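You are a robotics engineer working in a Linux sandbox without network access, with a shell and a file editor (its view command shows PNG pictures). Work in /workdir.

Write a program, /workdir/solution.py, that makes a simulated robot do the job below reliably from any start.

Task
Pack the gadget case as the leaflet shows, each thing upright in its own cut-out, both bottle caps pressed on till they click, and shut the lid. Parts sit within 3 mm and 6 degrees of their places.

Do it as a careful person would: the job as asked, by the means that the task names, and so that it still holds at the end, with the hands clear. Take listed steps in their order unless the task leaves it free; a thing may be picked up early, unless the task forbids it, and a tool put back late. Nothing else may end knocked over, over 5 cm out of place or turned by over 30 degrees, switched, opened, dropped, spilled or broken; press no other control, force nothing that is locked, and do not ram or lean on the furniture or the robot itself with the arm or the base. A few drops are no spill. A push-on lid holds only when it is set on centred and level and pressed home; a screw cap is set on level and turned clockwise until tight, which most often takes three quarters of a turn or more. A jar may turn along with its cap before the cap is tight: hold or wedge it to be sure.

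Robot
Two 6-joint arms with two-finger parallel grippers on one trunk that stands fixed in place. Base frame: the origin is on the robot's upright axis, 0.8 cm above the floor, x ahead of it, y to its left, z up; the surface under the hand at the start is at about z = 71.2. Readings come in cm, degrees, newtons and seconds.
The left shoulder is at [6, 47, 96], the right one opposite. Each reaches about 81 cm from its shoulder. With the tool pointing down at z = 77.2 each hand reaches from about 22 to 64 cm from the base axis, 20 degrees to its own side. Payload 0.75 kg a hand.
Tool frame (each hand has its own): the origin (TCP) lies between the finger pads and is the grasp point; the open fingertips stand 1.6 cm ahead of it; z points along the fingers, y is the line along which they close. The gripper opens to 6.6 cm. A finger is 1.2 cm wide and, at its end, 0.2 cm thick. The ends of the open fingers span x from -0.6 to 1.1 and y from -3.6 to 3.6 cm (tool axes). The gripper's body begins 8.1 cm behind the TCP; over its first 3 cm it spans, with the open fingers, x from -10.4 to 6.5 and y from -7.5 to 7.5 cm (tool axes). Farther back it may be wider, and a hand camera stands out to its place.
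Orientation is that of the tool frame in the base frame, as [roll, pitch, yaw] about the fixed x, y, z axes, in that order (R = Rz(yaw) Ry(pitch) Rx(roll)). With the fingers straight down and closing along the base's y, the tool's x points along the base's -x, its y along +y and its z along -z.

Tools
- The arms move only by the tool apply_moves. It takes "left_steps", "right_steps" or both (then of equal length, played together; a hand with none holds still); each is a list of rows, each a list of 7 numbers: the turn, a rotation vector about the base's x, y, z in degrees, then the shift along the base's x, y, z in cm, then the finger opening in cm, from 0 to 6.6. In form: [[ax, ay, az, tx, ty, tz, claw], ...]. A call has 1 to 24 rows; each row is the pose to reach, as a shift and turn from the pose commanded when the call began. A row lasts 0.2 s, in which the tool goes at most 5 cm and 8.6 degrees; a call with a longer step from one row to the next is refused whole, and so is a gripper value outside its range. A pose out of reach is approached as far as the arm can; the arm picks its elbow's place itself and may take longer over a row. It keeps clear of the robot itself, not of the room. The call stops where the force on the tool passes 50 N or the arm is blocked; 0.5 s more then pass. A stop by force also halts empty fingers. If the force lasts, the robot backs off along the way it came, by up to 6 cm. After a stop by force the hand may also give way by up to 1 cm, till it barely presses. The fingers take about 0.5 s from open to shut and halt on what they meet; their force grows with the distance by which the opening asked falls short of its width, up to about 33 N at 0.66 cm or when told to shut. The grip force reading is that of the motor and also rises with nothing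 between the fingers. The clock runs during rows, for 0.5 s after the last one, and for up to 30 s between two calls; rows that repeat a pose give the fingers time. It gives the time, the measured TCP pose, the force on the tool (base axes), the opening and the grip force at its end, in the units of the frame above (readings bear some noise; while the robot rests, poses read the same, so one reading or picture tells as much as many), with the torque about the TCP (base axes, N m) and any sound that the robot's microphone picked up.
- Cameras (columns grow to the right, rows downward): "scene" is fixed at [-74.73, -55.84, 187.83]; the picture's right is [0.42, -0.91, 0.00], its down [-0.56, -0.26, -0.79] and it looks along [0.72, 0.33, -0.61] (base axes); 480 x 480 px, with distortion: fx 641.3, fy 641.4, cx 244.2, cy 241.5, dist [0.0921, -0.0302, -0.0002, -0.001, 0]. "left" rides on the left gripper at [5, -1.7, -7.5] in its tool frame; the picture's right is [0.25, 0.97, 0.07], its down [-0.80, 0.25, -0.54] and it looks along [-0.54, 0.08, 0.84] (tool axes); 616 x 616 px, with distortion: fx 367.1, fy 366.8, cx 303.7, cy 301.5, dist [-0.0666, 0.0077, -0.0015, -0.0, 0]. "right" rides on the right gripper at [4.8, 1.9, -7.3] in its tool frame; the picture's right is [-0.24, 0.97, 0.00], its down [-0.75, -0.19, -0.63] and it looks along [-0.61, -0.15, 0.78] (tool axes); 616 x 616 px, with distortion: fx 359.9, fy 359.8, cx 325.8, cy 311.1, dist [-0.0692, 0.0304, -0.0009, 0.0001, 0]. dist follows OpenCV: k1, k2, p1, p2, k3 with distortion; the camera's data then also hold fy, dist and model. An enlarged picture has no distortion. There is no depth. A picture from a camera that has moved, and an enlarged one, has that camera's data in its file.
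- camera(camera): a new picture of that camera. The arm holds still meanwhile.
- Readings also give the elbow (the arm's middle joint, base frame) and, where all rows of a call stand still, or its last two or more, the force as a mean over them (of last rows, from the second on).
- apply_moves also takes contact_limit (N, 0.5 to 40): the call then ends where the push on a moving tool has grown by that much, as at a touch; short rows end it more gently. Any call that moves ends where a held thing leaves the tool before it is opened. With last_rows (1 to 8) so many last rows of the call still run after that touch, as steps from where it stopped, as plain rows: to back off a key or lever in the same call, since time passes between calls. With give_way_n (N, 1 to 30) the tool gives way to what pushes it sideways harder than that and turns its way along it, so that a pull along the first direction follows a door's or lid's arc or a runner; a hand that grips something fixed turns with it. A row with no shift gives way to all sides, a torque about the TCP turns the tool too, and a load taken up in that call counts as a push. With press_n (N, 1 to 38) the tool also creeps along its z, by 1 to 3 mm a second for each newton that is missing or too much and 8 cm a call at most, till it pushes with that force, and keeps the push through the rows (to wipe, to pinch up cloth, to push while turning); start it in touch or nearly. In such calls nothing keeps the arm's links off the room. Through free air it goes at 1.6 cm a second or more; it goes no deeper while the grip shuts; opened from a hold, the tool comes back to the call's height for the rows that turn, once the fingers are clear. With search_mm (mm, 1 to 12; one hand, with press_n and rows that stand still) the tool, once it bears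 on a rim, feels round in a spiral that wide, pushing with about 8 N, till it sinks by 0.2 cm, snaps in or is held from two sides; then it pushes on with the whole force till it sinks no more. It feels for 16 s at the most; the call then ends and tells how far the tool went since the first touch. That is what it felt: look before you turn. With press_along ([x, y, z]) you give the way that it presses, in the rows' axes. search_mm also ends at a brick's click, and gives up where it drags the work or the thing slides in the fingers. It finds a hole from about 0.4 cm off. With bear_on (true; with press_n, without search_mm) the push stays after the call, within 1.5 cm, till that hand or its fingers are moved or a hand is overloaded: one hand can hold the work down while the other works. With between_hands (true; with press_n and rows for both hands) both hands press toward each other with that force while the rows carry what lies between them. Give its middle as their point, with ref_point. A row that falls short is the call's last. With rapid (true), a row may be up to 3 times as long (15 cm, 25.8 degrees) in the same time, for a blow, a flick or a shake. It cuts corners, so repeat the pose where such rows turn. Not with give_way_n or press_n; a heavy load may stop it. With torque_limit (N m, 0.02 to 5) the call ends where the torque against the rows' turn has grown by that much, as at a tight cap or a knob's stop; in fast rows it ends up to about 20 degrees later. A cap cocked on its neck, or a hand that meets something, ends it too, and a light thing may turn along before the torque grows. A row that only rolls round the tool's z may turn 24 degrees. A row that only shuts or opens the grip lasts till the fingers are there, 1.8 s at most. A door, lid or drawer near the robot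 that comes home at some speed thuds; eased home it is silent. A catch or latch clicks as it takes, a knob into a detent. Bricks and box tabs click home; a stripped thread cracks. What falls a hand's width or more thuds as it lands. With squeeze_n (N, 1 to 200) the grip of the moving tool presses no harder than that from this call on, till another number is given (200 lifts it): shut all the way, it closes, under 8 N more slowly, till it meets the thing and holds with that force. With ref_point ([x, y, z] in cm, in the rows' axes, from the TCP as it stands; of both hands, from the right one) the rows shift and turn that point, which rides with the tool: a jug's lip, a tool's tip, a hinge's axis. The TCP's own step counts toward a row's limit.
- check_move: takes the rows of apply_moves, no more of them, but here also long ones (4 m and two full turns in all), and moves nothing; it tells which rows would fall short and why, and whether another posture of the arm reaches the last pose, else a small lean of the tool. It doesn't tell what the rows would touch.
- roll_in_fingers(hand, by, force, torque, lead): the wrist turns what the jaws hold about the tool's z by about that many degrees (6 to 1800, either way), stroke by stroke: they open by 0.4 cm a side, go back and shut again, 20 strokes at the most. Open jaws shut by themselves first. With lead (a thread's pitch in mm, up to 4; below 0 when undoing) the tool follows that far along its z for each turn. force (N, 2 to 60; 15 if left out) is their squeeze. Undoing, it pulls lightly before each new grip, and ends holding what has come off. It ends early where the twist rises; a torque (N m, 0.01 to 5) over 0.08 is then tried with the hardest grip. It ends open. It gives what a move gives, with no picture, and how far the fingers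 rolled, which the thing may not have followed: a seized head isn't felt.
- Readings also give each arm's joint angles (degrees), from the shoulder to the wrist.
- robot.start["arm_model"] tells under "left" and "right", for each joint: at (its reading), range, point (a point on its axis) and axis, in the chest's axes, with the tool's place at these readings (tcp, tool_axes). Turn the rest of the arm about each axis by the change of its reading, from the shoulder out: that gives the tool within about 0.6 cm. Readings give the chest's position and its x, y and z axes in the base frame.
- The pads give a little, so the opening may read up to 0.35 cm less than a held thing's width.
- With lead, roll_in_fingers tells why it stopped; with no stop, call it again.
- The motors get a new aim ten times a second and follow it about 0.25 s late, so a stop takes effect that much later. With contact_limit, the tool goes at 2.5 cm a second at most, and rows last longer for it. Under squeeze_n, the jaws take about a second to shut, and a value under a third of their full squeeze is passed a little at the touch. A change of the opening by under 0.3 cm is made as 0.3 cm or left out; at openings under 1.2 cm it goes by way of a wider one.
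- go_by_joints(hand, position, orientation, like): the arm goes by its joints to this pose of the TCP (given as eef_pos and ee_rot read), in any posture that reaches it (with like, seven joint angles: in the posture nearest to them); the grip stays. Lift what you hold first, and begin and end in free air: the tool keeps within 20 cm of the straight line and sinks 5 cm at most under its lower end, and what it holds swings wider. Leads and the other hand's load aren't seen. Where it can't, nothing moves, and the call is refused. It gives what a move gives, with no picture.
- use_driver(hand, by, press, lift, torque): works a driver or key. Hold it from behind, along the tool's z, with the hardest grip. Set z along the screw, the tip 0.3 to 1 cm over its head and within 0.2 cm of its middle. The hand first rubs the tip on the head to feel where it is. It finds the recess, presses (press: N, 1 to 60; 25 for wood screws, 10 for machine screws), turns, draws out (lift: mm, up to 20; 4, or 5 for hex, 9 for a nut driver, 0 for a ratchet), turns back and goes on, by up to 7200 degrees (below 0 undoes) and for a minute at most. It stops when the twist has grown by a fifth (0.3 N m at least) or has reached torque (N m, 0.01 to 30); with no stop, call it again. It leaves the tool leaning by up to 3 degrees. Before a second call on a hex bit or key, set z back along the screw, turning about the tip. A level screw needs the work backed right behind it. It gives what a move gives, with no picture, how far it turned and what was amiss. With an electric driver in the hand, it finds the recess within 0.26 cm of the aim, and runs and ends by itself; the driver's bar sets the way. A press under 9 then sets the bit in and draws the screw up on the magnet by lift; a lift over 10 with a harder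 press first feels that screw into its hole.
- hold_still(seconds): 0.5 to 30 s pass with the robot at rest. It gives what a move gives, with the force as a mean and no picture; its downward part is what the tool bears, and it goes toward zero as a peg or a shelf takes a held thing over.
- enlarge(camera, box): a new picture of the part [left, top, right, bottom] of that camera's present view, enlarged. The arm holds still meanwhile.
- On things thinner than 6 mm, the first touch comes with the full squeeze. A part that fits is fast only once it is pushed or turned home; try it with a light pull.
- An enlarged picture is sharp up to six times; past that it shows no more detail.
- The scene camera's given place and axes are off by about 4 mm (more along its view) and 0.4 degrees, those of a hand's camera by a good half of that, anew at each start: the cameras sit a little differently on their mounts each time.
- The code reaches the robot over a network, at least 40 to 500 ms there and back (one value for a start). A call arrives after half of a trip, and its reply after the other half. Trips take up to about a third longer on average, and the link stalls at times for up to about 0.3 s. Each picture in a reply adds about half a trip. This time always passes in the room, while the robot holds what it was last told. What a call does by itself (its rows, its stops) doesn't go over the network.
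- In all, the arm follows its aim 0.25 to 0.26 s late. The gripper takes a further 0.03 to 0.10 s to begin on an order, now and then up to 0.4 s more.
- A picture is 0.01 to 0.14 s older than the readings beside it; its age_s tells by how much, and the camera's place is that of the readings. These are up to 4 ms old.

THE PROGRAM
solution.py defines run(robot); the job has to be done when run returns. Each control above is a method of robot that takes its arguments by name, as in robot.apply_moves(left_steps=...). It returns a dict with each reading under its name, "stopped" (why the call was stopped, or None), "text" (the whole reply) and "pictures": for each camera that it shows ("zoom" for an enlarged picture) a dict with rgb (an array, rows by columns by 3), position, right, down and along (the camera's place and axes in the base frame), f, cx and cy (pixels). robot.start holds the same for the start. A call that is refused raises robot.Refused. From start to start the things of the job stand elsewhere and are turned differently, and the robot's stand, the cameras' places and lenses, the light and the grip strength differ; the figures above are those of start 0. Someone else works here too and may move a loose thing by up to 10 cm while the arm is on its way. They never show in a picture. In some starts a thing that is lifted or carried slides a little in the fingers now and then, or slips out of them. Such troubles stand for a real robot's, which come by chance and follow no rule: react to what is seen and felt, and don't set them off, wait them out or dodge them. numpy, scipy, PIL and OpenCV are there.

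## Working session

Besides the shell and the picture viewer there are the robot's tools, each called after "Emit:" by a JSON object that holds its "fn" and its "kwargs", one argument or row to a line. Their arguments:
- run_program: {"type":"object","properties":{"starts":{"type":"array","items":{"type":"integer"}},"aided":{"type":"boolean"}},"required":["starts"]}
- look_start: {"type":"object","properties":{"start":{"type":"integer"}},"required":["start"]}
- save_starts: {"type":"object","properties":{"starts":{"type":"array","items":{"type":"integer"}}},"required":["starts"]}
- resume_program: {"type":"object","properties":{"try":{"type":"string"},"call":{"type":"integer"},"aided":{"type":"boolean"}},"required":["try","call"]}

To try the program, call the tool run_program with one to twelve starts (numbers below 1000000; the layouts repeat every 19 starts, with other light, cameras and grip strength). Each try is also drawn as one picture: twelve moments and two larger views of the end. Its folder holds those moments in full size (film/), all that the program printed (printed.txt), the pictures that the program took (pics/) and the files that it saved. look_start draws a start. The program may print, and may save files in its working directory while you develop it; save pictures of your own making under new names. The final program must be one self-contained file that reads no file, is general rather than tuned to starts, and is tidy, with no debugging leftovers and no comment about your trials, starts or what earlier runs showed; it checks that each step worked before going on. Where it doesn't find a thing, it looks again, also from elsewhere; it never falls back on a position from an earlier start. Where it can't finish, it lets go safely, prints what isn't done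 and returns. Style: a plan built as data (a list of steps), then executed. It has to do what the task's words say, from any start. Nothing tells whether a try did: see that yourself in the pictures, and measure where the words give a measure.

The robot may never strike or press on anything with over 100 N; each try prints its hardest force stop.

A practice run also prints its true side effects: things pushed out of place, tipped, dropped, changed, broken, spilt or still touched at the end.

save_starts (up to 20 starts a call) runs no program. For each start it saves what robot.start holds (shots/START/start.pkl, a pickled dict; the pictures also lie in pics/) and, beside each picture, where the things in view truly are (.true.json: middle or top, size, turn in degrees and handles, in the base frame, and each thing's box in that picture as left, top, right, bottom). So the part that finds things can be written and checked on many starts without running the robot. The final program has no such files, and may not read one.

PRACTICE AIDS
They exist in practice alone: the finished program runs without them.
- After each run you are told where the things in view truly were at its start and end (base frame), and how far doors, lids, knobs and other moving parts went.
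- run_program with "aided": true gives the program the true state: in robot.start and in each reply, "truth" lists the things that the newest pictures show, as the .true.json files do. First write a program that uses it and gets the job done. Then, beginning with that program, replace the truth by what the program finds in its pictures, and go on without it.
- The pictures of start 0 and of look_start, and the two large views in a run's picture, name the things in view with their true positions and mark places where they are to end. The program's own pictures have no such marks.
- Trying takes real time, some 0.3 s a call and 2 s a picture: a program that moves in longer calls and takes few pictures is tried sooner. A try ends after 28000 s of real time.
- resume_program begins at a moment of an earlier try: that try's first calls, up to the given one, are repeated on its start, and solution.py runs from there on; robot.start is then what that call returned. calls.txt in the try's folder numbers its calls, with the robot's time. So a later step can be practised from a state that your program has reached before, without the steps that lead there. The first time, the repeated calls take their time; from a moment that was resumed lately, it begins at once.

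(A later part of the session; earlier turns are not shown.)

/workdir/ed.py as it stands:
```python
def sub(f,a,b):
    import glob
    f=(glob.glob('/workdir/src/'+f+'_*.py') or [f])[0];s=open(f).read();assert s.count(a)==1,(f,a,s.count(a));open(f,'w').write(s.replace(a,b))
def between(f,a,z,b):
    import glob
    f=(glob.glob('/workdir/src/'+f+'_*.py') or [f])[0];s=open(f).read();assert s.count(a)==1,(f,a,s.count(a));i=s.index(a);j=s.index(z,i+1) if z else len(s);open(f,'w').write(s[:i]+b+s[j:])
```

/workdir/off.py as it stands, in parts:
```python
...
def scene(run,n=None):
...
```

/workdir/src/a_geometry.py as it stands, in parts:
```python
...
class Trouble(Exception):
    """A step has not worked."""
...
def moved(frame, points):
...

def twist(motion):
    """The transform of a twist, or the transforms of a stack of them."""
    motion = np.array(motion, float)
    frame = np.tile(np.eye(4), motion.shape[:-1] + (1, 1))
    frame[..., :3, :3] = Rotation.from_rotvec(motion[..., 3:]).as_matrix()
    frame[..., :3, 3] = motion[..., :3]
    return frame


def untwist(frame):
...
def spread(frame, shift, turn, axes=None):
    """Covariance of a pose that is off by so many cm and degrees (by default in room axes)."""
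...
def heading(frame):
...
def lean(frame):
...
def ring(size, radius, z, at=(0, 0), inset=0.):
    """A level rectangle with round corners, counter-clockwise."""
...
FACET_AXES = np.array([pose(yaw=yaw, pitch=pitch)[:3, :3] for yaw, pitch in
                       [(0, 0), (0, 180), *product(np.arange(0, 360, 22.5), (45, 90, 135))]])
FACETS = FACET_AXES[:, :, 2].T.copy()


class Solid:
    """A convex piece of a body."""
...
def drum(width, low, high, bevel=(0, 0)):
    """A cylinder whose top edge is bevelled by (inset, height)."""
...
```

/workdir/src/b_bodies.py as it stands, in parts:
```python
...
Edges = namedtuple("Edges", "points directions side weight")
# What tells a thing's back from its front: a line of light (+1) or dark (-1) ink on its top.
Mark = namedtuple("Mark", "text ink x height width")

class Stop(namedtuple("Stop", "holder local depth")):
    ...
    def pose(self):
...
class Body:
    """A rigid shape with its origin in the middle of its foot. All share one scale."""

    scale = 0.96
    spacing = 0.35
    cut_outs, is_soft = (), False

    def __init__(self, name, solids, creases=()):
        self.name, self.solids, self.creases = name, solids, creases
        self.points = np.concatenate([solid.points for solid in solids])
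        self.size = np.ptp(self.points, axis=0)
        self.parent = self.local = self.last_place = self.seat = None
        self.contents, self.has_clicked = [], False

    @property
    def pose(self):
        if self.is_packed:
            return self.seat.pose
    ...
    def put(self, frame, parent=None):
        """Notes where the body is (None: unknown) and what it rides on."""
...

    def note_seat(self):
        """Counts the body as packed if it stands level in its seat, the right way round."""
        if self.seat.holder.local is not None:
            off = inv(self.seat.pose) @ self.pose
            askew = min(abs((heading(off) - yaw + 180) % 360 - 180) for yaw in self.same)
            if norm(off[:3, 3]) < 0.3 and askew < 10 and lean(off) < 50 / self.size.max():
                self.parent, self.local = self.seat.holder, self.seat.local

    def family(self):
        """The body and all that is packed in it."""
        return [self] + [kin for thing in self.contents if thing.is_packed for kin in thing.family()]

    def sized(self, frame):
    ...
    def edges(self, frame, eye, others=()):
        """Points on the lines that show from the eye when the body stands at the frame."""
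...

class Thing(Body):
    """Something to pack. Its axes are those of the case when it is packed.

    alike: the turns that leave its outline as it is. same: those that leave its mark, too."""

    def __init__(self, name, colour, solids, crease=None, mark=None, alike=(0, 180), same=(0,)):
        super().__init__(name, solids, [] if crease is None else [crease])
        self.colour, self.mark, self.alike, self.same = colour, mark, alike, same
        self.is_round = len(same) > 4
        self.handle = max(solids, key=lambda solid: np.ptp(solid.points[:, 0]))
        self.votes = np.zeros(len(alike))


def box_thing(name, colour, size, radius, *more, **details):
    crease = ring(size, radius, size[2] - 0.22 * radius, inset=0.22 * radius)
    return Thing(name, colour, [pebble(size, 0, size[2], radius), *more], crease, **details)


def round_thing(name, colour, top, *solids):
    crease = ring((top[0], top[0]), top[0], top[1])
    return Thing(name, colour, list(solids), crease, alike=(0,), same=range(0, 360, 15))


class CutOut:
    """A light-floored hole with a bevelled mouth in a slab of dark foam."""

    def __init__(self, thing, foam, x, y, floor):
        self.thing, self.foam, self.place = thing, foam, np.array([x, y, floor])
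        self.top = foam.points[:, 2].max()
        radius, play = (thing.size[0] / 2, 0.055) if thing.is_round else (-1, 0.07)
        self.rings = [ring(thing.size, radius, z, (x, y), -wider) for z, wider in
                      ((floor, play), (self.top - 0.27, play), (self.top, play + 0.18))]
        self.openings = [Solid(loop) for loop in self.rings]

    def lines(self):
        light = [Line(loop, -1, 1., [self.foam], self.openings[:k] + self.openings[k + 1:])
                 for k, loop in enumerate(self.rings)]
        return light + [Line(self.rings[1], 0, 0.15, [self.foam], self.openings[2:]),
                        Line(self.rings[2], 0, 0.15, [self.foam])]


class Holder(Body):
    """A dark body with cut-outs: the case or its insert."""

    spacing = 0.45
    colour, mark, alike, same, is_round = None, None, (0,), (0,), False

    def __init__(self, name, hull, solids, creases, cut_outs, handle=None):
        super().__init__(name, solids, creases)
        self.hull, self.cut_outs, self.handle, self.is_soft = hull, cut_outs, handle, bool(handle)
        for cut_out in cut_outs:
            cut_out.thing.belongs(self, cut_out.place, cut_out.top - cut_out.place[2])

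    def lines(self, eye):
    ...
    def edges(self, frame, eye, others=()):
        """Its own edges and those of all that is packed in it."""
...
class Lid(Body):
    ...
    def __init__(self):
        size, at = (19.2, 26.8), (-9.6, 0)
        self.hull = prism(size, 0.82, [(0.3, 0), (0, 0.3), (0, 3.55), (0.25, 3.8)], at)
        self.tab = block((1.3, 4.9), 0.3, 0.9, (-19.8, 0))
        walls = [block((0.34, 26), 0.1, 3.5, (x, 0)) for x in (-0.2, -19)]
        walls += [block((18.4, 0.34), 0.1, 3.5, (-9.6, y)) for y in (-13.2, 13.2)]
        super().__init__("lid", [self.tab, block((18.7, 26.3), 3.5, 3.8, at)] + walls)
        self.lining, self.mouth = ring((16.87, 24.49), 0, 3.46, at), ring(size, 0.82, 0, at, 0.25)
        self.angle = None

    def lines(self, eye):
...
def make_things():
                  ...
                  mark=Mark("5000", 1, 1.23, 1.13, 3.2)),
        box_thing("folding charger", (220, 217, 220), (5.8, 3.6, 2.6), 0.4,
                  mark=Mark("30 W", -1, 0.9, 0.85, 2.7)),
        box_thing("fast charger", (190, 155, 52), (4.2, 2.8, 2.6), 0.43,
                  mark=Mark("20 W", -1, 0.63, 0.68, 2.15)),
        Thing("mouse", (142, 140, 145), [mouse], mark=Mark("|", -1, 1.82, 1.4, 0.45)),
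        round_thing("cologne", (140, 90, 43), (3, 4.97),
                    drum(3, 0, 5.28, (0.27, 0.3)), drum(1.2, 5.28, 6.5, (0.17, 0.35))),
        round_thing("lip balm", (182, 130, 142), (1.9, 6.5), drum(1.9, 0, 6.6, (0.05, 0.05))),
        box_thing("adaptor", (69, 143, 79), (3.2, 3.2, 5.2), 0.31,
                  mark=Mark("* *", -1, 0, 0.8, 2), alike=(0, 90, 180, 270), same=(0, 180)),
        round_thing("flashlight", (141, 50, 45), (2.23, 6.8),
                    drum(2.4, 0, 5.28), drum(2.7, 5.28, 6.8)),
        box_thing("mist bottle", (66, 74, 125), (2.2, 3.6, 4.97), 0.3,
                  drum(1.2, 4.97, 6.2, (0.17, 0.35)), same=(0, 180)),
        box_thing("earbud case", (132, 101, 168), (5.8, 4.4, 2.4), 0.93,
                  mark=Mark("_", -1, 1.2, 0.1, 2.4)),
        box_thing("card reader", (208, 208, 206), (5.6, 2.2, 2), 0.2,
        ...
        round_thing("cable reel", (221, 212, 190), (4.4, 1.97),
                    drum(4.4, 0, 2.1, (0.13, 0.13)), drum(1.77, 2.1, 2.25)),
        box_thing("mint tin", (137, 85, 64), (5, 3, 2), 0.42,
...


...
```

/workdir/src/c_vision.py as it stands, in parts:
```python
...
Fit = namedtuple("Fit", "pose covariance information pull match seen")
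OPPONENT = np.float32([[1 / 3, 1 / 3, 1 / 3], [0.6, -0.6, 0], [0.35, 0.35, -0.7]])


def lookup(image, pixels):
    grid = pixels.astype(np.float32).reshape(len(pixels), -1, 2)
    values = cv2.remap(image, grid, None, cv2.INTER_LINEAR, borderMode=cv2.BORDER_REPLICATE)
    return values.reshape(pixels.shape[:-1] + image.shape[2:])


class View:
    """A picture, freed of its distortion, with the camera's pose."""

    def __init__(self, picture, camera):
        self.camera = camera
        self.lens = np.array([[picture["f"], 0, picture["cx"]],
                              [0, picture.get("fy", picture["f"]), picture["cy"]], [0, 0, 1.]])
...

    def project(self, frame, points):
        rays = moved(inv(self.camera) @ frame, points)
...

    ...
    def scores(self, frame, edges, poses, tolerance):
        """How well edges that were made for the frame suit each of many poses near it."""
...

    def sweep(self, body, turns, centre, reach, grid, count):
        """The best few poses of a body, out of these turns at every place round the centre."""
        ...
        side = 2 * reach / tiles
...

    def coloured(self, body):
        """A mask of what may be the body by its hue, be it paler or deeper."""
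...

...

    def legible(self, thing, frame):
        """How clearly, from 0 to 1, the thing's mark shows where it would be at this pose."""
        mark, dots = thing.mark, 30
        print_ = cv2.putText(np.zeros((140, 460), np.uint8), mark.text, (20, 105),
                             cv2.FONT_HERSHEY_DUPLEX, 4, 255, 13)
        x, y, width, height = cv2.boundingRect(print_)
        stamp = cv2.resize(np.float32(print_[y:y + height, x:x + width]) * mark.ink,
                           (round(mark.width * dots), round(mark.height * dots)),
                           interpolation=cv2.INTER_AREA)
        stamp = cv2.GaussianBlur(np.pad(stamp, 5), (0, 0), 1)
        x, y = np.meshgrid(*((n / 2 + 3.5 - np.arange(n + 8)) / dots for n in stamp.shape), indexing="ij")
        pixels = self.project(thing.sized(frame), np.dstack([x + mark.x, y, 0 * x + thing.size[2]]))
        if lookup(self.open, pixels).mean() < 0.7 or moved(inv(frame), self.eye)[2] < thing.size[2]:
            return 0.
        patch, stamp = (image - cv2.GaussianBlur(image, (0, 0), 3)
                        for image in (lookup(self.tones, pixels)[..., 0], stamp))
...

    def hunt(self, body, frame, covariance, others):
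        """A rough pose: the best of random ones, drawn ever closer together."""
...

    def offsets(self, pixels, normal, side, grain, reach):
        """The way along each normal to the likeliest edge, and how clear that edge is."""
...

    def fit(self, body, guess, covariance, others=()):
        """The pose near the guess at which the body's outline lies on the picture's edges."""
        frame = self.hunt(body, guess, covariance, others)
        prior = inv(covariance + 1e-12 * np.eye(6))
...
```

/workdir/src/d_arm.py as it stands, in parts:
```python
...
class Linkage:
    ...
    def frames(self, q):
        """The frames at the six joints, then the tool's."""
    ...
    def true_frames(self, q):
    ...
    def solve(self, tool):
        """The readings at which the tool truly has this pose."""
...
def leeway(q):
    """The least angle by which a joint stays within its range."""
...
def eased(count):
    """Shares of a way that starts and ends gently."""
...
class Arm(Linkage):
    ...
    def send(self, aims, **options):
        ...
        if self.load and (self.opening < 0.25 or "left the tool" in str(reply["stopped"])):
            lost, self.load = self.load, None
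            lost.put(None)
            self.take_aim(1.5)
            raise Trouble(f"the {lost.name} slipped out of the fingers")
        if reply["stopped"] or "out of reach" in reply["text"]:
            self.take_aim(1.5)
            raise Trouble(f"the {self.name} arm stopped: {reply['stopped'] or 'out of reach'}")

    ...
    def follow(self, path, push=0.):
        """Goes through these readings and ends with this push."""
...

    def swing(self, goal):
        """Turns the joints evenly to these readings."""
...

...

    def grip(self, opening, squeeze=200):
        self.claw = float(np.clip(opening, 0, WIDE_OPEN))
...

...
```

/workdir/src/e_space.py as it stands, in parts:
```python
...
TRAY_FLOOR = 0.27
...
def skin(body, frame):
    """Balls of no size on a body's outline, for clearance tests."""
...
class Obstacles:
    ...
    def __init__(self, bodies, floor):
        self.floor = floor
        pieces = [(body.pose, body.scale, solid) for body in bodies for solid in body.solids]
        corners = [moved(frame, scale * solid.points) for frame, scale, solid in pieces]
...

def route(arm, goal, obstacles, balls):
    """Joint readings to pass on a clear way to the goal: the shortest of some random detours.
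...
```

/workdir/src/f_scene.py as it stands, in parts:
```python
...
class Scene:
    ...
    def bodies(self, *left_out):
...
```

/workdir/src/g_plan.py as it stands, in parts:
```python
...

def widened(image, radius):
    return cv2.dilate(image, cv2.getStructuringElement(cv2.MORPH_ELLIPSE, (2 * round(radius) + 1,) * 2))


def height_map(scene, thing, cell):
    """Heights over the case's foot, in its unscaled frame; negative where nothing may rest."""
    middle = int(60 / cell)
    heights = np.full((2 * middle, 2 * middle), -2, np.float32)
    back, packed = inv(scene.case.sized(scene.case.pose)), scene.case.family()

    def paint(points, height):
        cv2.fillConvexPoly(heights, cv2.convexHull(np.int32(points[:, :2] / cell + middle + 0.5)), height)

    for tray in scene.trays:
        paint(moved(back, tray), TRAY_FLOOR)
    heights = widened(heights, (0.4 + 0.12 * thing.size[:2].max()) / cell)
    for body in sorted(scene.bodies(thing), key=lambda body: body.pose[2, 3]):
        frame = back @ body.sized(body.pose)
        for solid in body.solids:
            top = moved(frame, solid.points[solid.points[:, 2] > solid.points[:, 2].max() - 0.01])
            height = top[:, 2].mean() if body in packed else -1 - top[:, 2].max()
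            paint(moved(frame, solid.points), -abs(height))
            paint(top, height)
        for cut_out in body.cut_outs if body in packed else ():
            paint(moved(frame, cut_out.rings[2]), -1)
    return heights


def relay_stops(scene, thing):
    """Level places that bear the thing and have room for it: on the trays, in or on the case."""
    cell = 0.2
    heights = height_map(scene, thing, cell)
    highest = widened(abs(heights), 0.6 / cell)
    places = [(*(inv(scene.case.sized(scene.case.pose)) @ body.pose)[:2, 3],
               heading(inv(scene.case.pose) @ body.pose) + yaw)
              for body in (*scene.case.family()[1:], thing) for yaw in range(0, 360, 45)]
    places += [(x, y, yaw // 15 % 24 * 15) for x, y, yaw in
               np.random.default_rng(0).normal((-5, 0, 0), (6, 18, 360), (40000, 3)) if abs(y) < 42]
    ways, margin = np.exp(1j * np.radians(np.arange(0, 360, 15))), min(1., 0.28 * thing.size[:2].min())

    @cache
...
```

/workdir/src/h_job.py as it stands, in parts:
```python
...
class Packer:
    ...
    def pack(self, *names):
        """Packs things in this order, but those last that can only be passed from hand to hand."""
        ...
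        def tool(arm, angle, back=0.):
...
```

View /workdir/tmp/a.png

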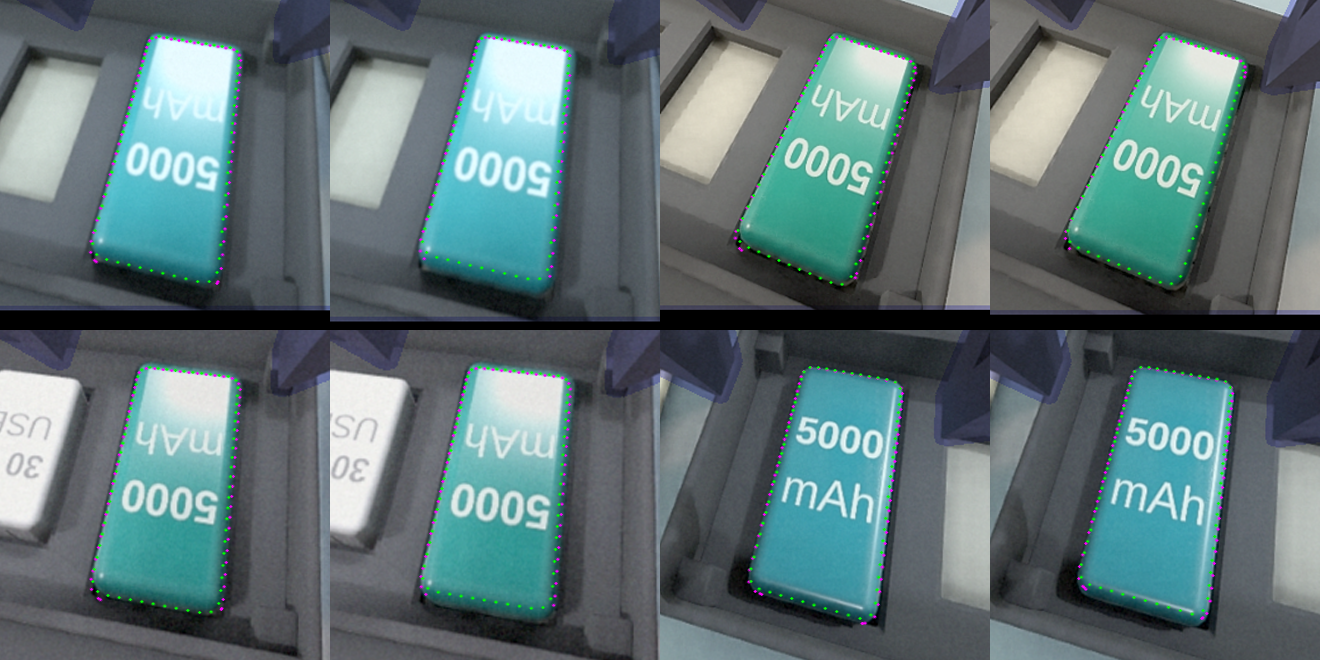

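```bash
cd /workdir && cp -r src src_021 && cat > e1.py <<'E'
from ed import *
# ---- geometry
sub('a','''def twist(motion):''','''def backed(tool, way):
    """A tool's pose drawn back as near straight up as the plane between its fingers allows."""
    up = np.array([0, 0, 1]) - tool[2, 1] * tool[:3, 1]
    return pose(*way * up / up[2]) @ tool


def twist(motion):''')
sub('a','''FACETS = FACET_AXES[:, :, 2].T.copy()
''','''FACETS = FACET_AXES[:, :, 2].T.copy()
# The turns that lay a box on each of its faces, the upright one first.
FACES = [pose(), pose(pitch=90), pose(pitch=-90), pose(roll=90), pose(roll=-90), pose(pitch=180)]
''')
# ---- bodies
sub('b','''# What tells a thing's back from its front: a line of light (+1) or dark (-1) ink on its top.
Mark = namedtuple("Mark", "text ink x height width")''','''# What tells which way round a thing is: light (+1) or dark (-1) ink on its top, or on its side at z.
Mark = namedtuple("Mark", "text ink x height width z", defaults=(None,))''')
sub('b','''    cut_outs, is_soft = (), False

    def __init__(self, name, solids, creases=()):
        self.name, self.solids, self.creases = name, solids, creases
''','''    cut_outs, is_soft, has_fallen = (), False, False

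    def __init__(self, name, solids, creases=()):
        self.name, self.solids, self.bulk, self.creases = name, solids, solids, creases
''')
between('b','''    def note_seat(self):''','''    def family(self):''','''    def note_seat(self):
        """Counts the body as packed if it has sunk into its seat all round, the right way round."""
        if self.seat.holder.local is not None:
            off = inv(self.seat.pose) @ self.pose
            foot = moved(off, ring(self.size, 0, 0))[:, 2]
            askew = min(abs((heading(off) - yaw + 180) % 360 - 180) for yaw in self.same)
            if (norm(off[:2, 3]) < 0.45 and max(askew, lean(off)) < 10
                    and max(abs(foot) if self.is_soft else foot) < 0.45):
                self.parent, self.local = self.seat.holder, self.seat.local

''')
between('b','''class Thing(Body):''','''def box_thing''','''class Thing(Body):
    """Something to pack. Its axes are those of the case when it is packed.

    same: the turns about its upright axis that make no difference."""

    def __init__(self, name, colour, solids, crease=None, mark=None, same=(0,)):
        super().__init__(name, solids, [] if crease is None else [crease])
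        self.colour, self.mark, self.same, self.is_round = colour, mark, same, len(same) > 4
        self.handle = max(solids, key=lambda solid: np.ptp(solid.points[:, 0]))
        turns = [FACES[0], FACES[5]] if self.is_round else [
            pose(yaw=yaw) @ face for face in FACES for yaw in range(0, 360, 90)]
        self.alike = [turn for turn in turns if abs(abs(moved(turn, self.size)) - self.size).max() < 0.25]
        self.votes, self.choice = 0, 0

    def ways_round(self, frame):
        """The poses that give about the same outline as this one."""
        middle = pose(z=self.size[2] * self.scale / 2)
        return np.array([frame @ middle @ inv(self.alike[self.choice]) @ turn @ inv(middle)
                         for turn in self.alike if self.has_fallen or turn[2, 2] > 0.5])


''')
between('b','''def round_thing(''','''class CutOut:''','''def round_thing(name, colour, top, *solids, mark=None):
    crease = ring((top[0], top[0]), top[0], top[1])
    return Thing(name, colour, list(solids), crease, mark, range(0, 360, 15))


''')
sub('b','''    colour, mark, alike, same, is_round = None, None, (0,), (0,), False''','''    colour, mark, same, is_round = None, None, (0,), False''')
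sub('b','''        self.angle = None
''','''        self.bulk, self.angle = [self.hull, self.tab], None
''')
sub('b','''drum(1.9, 0, 6.6, (0.05, 0.05))),''','''drum(1.9, 0, 6.6, (0.05, 0.05)),
                    mark=Mark("_", -1, 0, 0.07, 0.9, 4.5)),''')
sub('b','''mark=Mark("* *", -1, 0, 0.8, 2), alike=(0, 90, 180, 270), same''','''mark=Mark("* *", -1, 0, 0.8, 2), same''')
sub('b','''drum(2.4, 0, 5.28), drum(2.7, 5.28, 6.8)),''','''drum(2.4, 0, 5.28), drum(2.7, 5.28, 6.8), mark=Mark(".", 1, 0, 2.23, 2.23)),''')
sub('b','''drum(4.4, 0, 2.1, (0.13, 0.13)), drum(1.77, 2.1, 2.25)),''','''drum(4.4, 0, 2.1, (0.13, 0.13)), drum(1.77, 2.1, 2.25),
                    mark=Mark(".", -1, 0, 1.77, 1.77)),''')
# ---- vision
between('c','''    def sweep(self, body, turns''','''    def coloured(self''','')
between('c','''    def hunt(self, body''','''    def offsets(self''','')
sub('c','''frame = self.hunt(body, guess, covariance, others)''','''frame = hunt([self], body, guess, covariance, others)''')
sub('c','''    def project(self, frame, points):''','''    def sway(self, frame):
        """The covariance that the arm's own errors give to a pose seen in this view."""
        return spread(frame, 0.06, 0.2, self.arm.true_frames(self.q)[5])

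    def project(self, frame, points):''')
between('c','''    def legible(self''','''    def offsets(self''','''    def legible(self, thing, frame):
        """How clearly, from 0 to 1, the mark shows where it would be at this pose; NaN if hidden."""
        mark, stamp, frame = thing.mark, stamp_of(thing.mark), thing.sized(frame)
        place, eye = pose(mark.x, 0, thing.size[2]), moved(inv(frame), self.eye)
        if mark.z:
            place = pose(z=mark.z, yaw=math.degrees(math.atan2(eye[1], eye[0]))) @ pose(thing.size[0] / 2, pitch=90)
        x, y = np.meshgrid(*((n / 2 + 3.5 - np.arange(n + 8)) / DOTS for n in stamp.shape), indexing="ij")
        pixels, eye = self.project(frame @ place, np.dstack([x, y, 0 * x])), moved(inv(place), eye)
        if lookup(self.open, pixels).mean() < 0.7 or eye[2] < 0.2 * norm(eye):
            return math.nan
        patch, stamp = (image - cv2.GaussianBlur(image, (0, 0), 3)
                        for image in (lookup(self.tones, pixels)[..., 0], stamp))
        return max(0., cv2.matchTemplate(patch, stamp, cv2.TM_CCOEFF_NORMED).max()) ** 2

''')
sub('c','''OPPONENT = np.float32([[1 / 3, 1 / 3, 1 / 3], [0.6, -0.6, 0], [0.35, 0.35, -0.7]])
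''','''OPPONENT = np.float32([[1 / 3, 1 / 3, 1 / 3], [0.6, -0.6, 0], [0.35, 0.35, -0.7]])
DOTS = 30


@cache
def stamp_of(mark):
    """A picture of a mark, with DOTS pixels to the cm."""
    ink = cv2.putText(np.zeros((140, 460), np.uint8), mark.text, (20, 105), cv2.FONT_HERSHEY_DUPLEX, 4, 255, 13)
    if mark.text == ".":
        ink = cv2.circle(0 * ink, (70, 70), 60, 255, -1)
    x, y, width, height = cv2.boundingRect(ink)
    stamp = cv2.resize(np.float32(ink[y:y + height, x:x + width]) * mark.ink,
                       (round(mark.width * DOTS), round(mark.height * DOTS)), interpolation=cv2.INTER_AREA)
    return cv2.GaussianBlur(np.pad(stamp, 5), (0, 0), 1)
''')
open('src/c_vision.py','a').write('''

def hunt(views, body, frame, covariance, others):
    """A rough pose: the best of random ones, drawn ever closer together."""
    random = np.random.default_rng(0)
    root = np.linalg.cholesky(covariance + 1e-12 * np.eye(6))
    outlines = {view: body.edges(frame, view.eye, others) for view in views}
    points = np.concatenate([edges.points for edges in outlines.values()])
    if len(points) < 5:
        return frame
    draws = random.normal(size=(3000, 6)) * 1.2
    tolerance = min(0.6, 0.5 * np.std([moved(t, points) - points for t in twist(draws[:20] @ root.T)]) + 0.05)
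    for _ in range(3 + int(tolerance / 0.09)):
        poses = frame @ twist(draws @ root.T)
        score = sum(view.scores(frame, edges, poses, tolerance) for view, edges in outlines.items())
        best = draws[np.argsort(0.003 * (draws ** 2).sum(1) - score)[:40]]
        jitter = random.multivariate_normal(np.zeros(6), 0.5 * np.cov(best.T), 500)
        draws = np.r_[best, best[random.integers(0, 20, 500)] + jitter]
        tolerance = max(0.75 * tolerance, min(tolerance, 0.12))
    return frame @ twist(root @ best[0])


def sweep(views, body, turns, centre, reach, grid, count, relief=None):
    """The best few poses of a body, out of these turns at every place round the centre.

    The body stands as high as the centre, or rests on the relief."""
    tiles = math.ceil(reach / (16 * grid))
    side = 2 * reach / tiles
    cells = np.array(list(product(np.arange(grid - side, side, 2 * grid) / 2, repeat=2)))
    may_show, found = {view: cv2.dilate(view.coloured(body), np.ones((7, 7))) for view in views}, []
    for corner, turn in product(product((np.arange(tiles) + 0.5) * side - reach, repeat=2), turns):
        places = centre + np.pad(cells + corner, ((0, 0), (0, 1))) + turn[:3, 3]
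        if relief:
            places[:, 2] = relief.resting_heights(turn, places)
        middle = pose(*turn[:3, 2] * body.size[2] / 2)
        hues = sum(lookup(mask, view.project(middle, places)) for view, mask in may_show.items())
        places = places[hues > 0.5 * len(views)]
        if len(places):
            poses = np.tile(turn, (len(places), 1, 1))
            poses[:, :3, 3] = places
            frame = poses.mean(0)
            score = sum(view.scores(frame, body.edges(frame, view.eye), poses, grid) for view in views)
            found.append((score.max(), poses[score.argmax()]))
    best = []
    for score, frame in sorted(found, key=lambda entry: -entry[0]):
        if score > 0.05 and len(best) < count and all(norm((frame - other)[:3, 3]) > 4 * grid for other in best):
            best.append(frame)
    return best


def locate(views, body, guess, covariance, others):
    """The pose near the guess that suits several views best, and each view's own fit there."""
    frame, prior = hunt(views, body, guess, covariance, others), inv(covariance)
    frame = hunt(views, body, frame, 0.25 * covariance, others)
    for _ in range(2):
        normal, slope, fits = prior, -prior @ untwist(inv(guess) @ frame), []
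        for view in views:
            fit = view.fit(body, frame, view.sway(frame) + 0.01 * covariance, others)
            soften = inv(np.eye(6) + fit.information @ view.sway(frame))
            normal = normal + soften @ fit.information
            slope = slope + soften @ (fit.pull + fit.information @ untwist(inv(frame) @ fit.pose))
            fits.append((view, fit))
        frame = frame @ twist(np.linalg.solve(normal, slope))
    return frame, fits
''')
# ---- arm
sub('d','''            lost, self.load = self.load, None
            lost.put(None)
''','''            lost, self.load = self.load, None
            row = norm(np.subtract(aims, self.q), axis=1).argmin()
            lost.put(self.true_frames(aims[max(0, row - 3)])[6] @ lost.local)
            lost.put(None)
            lost.has_fallen = True
''')
between('d','''    def swing(self, goal):''','''    def grip(self''','''    def pass_freely(self, path):
        """Goes through these readings, or back again if something is in the way."""
        start, was_free = self.q, not self.push
        self.follow(path)
        if was_free and norm((self.pose - self.true_frames(path[-1])[6])[:3, 3]) > 1.2:
            self.follow(np.r_[path[::-1], [start]])
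            raise Trouble(f"something is in the way of the {self.name} hand")

    def swing(self, goal):
        """Turns the joints evenly to these readings."""
        start = self.q
        tools = [self.frames(q)[6] for q in np.linspace(start, goal, 11)]
        steps = np.array([untwist(inv(a) @ b) for a, b in zip(tools, tools[1:])])
        rows = 15 * max(norm(steps[:, :3], axis=1).max() / 3.3, norm(steps[:, 3:], axis=1).max() / 0.115)
        legs = 1 + int(rows / 20)
        for end in np.linspace(start, goal, legs + 1)[1:]:
            self.pass_freely(self.q + np.outer(eased(3 + int(rows / legs)), end - self.q))

    def glide(self, *goals, speed=8., push=0.):
        """Takes the tool straight to one pose after the other, at so many cm a second."""
        tools = []
        for start, goal in zip((self.pose, *goals), goals):
            way = untwist(inv(start) @ goal)
            rows = 3 + int(max(5 * norm(way[:3]) / speed, 16 * norm(way[3:])))
            tools.extend(start @ twist(np.outer(eased(rows), way)))
        if push:
            self.follow(self.path(tools), push)
        else:
            self.pass_freely(self.path(tools))

    def path(self, tools):
        """The readings for these poses of the tool."""
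        path = np.array([self.solve(tool) for tool in tools])
        if leeway(path[-1]) < -1:
            raise Trouble(f"the {self.name} arm does not reach")
        return path

''')
# ---- space
sub('e','''for body in bodies for solid in body.solids]''','''for body in bodies for solid in body.bulk]''')
sub('e','''def route(arm''','''def widened(image, radius):
    return cv2.dilate(image, cv2.getStructuringElement(cv2.MORPH_ELLIPSE, (2 * round(radius) + 1,) * 2))


class Relief:
    """What a thing would come down on: maps in the case's unscaled frame.

    They give the height, the gap to be left over it, and whether it is firm and level."""

    CELL, HALF = 0.2, 75

    def __init__(self, scene, thing):
        self.frame = scene.case.sized(scene.case.pose)
        self.skin = skin(thing, np.eye(4))[::2, :3]
        back, packed = inv(self.frame), scene.case.family()
        maps = np.zeros((round(2 * self.HALF / self.CELL),) * 2 + (3,), np.float32)

        def paint(points, *values):
            corners = np.int32((points[:, :2] + self.HALF) / self.CELL + 0.5)
            cv2.fillConvexPoly(maps, cv2.convexHull(corners), values)

        for tray in scene.trays:
            paint(moved(back, tray), TRAY_FLOOR, 0, 1)
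        maps = widened(maps, (0.4 + 0.12 * thing.size[:2].max()) / self.CELL)
        maps[..., 1] = 2 * (1 - maps[..., 2])
        for body in sorted(scene.bodies(thing, scene.lid), key=lambda body: body.pose[2, 3]):
            frame, is_firm = back @ body.sized(body.pose), int(body in packed)
            for solid in body.solids:
                points = moved(frame, solid.points)
                paint(points, points[:, 2].max(), 1 - is_firm, 0)
                paint(points[solid.points[:, 2] > solid.points[:, 2].max() - 0.01],
                      points[:, 2].max(), 1 - is_firm, is_firm)
            for cut_out in body.cut_outs if is_firm else ():
                mouth = moved(frame, cut_out.rings[2])
                paint(mouth, mouth[0, 2] - 0.8, 0, 0)
        self.height, self.gap, self.is_firm = cv2.split(maps)

    def cells(self, points):
        x, y = np.moveaxis(np.int32((points[..., :2] + self.HALF) / self.CELL + 0.5), -1, 0)
        return y * len(self.height) + x

    def resting_heights(self, turn, places):
        """How high in the room the thing rests at each place when it has this turn."""
        back, points = inv(self.frame), moved(turn, self.skin)
        round_about = self.cells(points @ back[:3, :3].T) - self.cells(np.zeros(2))
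        under = self.height.take(self.cells(moved(back, places))[:, None] + round_about, mode="clip")
        return self.frame[2, 3] + (Body.scale * under - points[:, 2]).max(1)


def route(arm''')
E
python e1.py && grep -n "trace\|alike\|sweep" src/*.py
```

```text
src/b_bodies.py:125:        self.alike = [turn for turn in turns if abs(abs(moved(turn, self.size)) - self.size).max() < 0.25]
src/b_bodies.py:131:        return np.array([frame @ middle @ inv(self.alike[self.choice]) @ turn @ inv(middle)
src/b_bodies.py:132:                         for turn in self.alike if self.has_fallen or turn[2, 2] > 0.5])
src/c_vision.py:212:def sweep(views, body, turns, centre, reach, grid, count, relief=None):
src/f_scene.py:106:                for guess in view.sweep(self.case, turns, centre, reach, 0.8, 4)]
src/f_scene.py:152:            thing.votes += [view.legible(thing, frame @ pose(yaw=yaw)) for yaw in thing.alike]
src/f_scene.py:153:            best = np.argmax(thing.votes - 0.02 * np.sign(thing.alike))
src/f_scene.py:154:            thing.votes, frame = np.roll(thing.votes, -best), frame @ pose(yaw=thing.alike[best])
src/f_scene.py:166:                 for view, fit in fits for yaw in thing.alike if thing.mark and lean(fit.pose) < 30]
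src/f_scene.py:173:        turns = [pose(yaw=yaw) for yaw in np.arange(0, 360 / len(thing.alike), step)]
src/f_scene.py:176:            for guess in view.sweep(thing, turns, centre, reach, grid, 3):
src/h_job.py:68:            arm.trace([goal(x * at.real, y * at.imag, -0.1) for at in circles], arm.push)
src/h_job.py:175:        arm.trace([tool(arm, angle) for angle in angles])
src/h_job.py:191:        arm.trace([pose(*point) @ turn for point in points])
```

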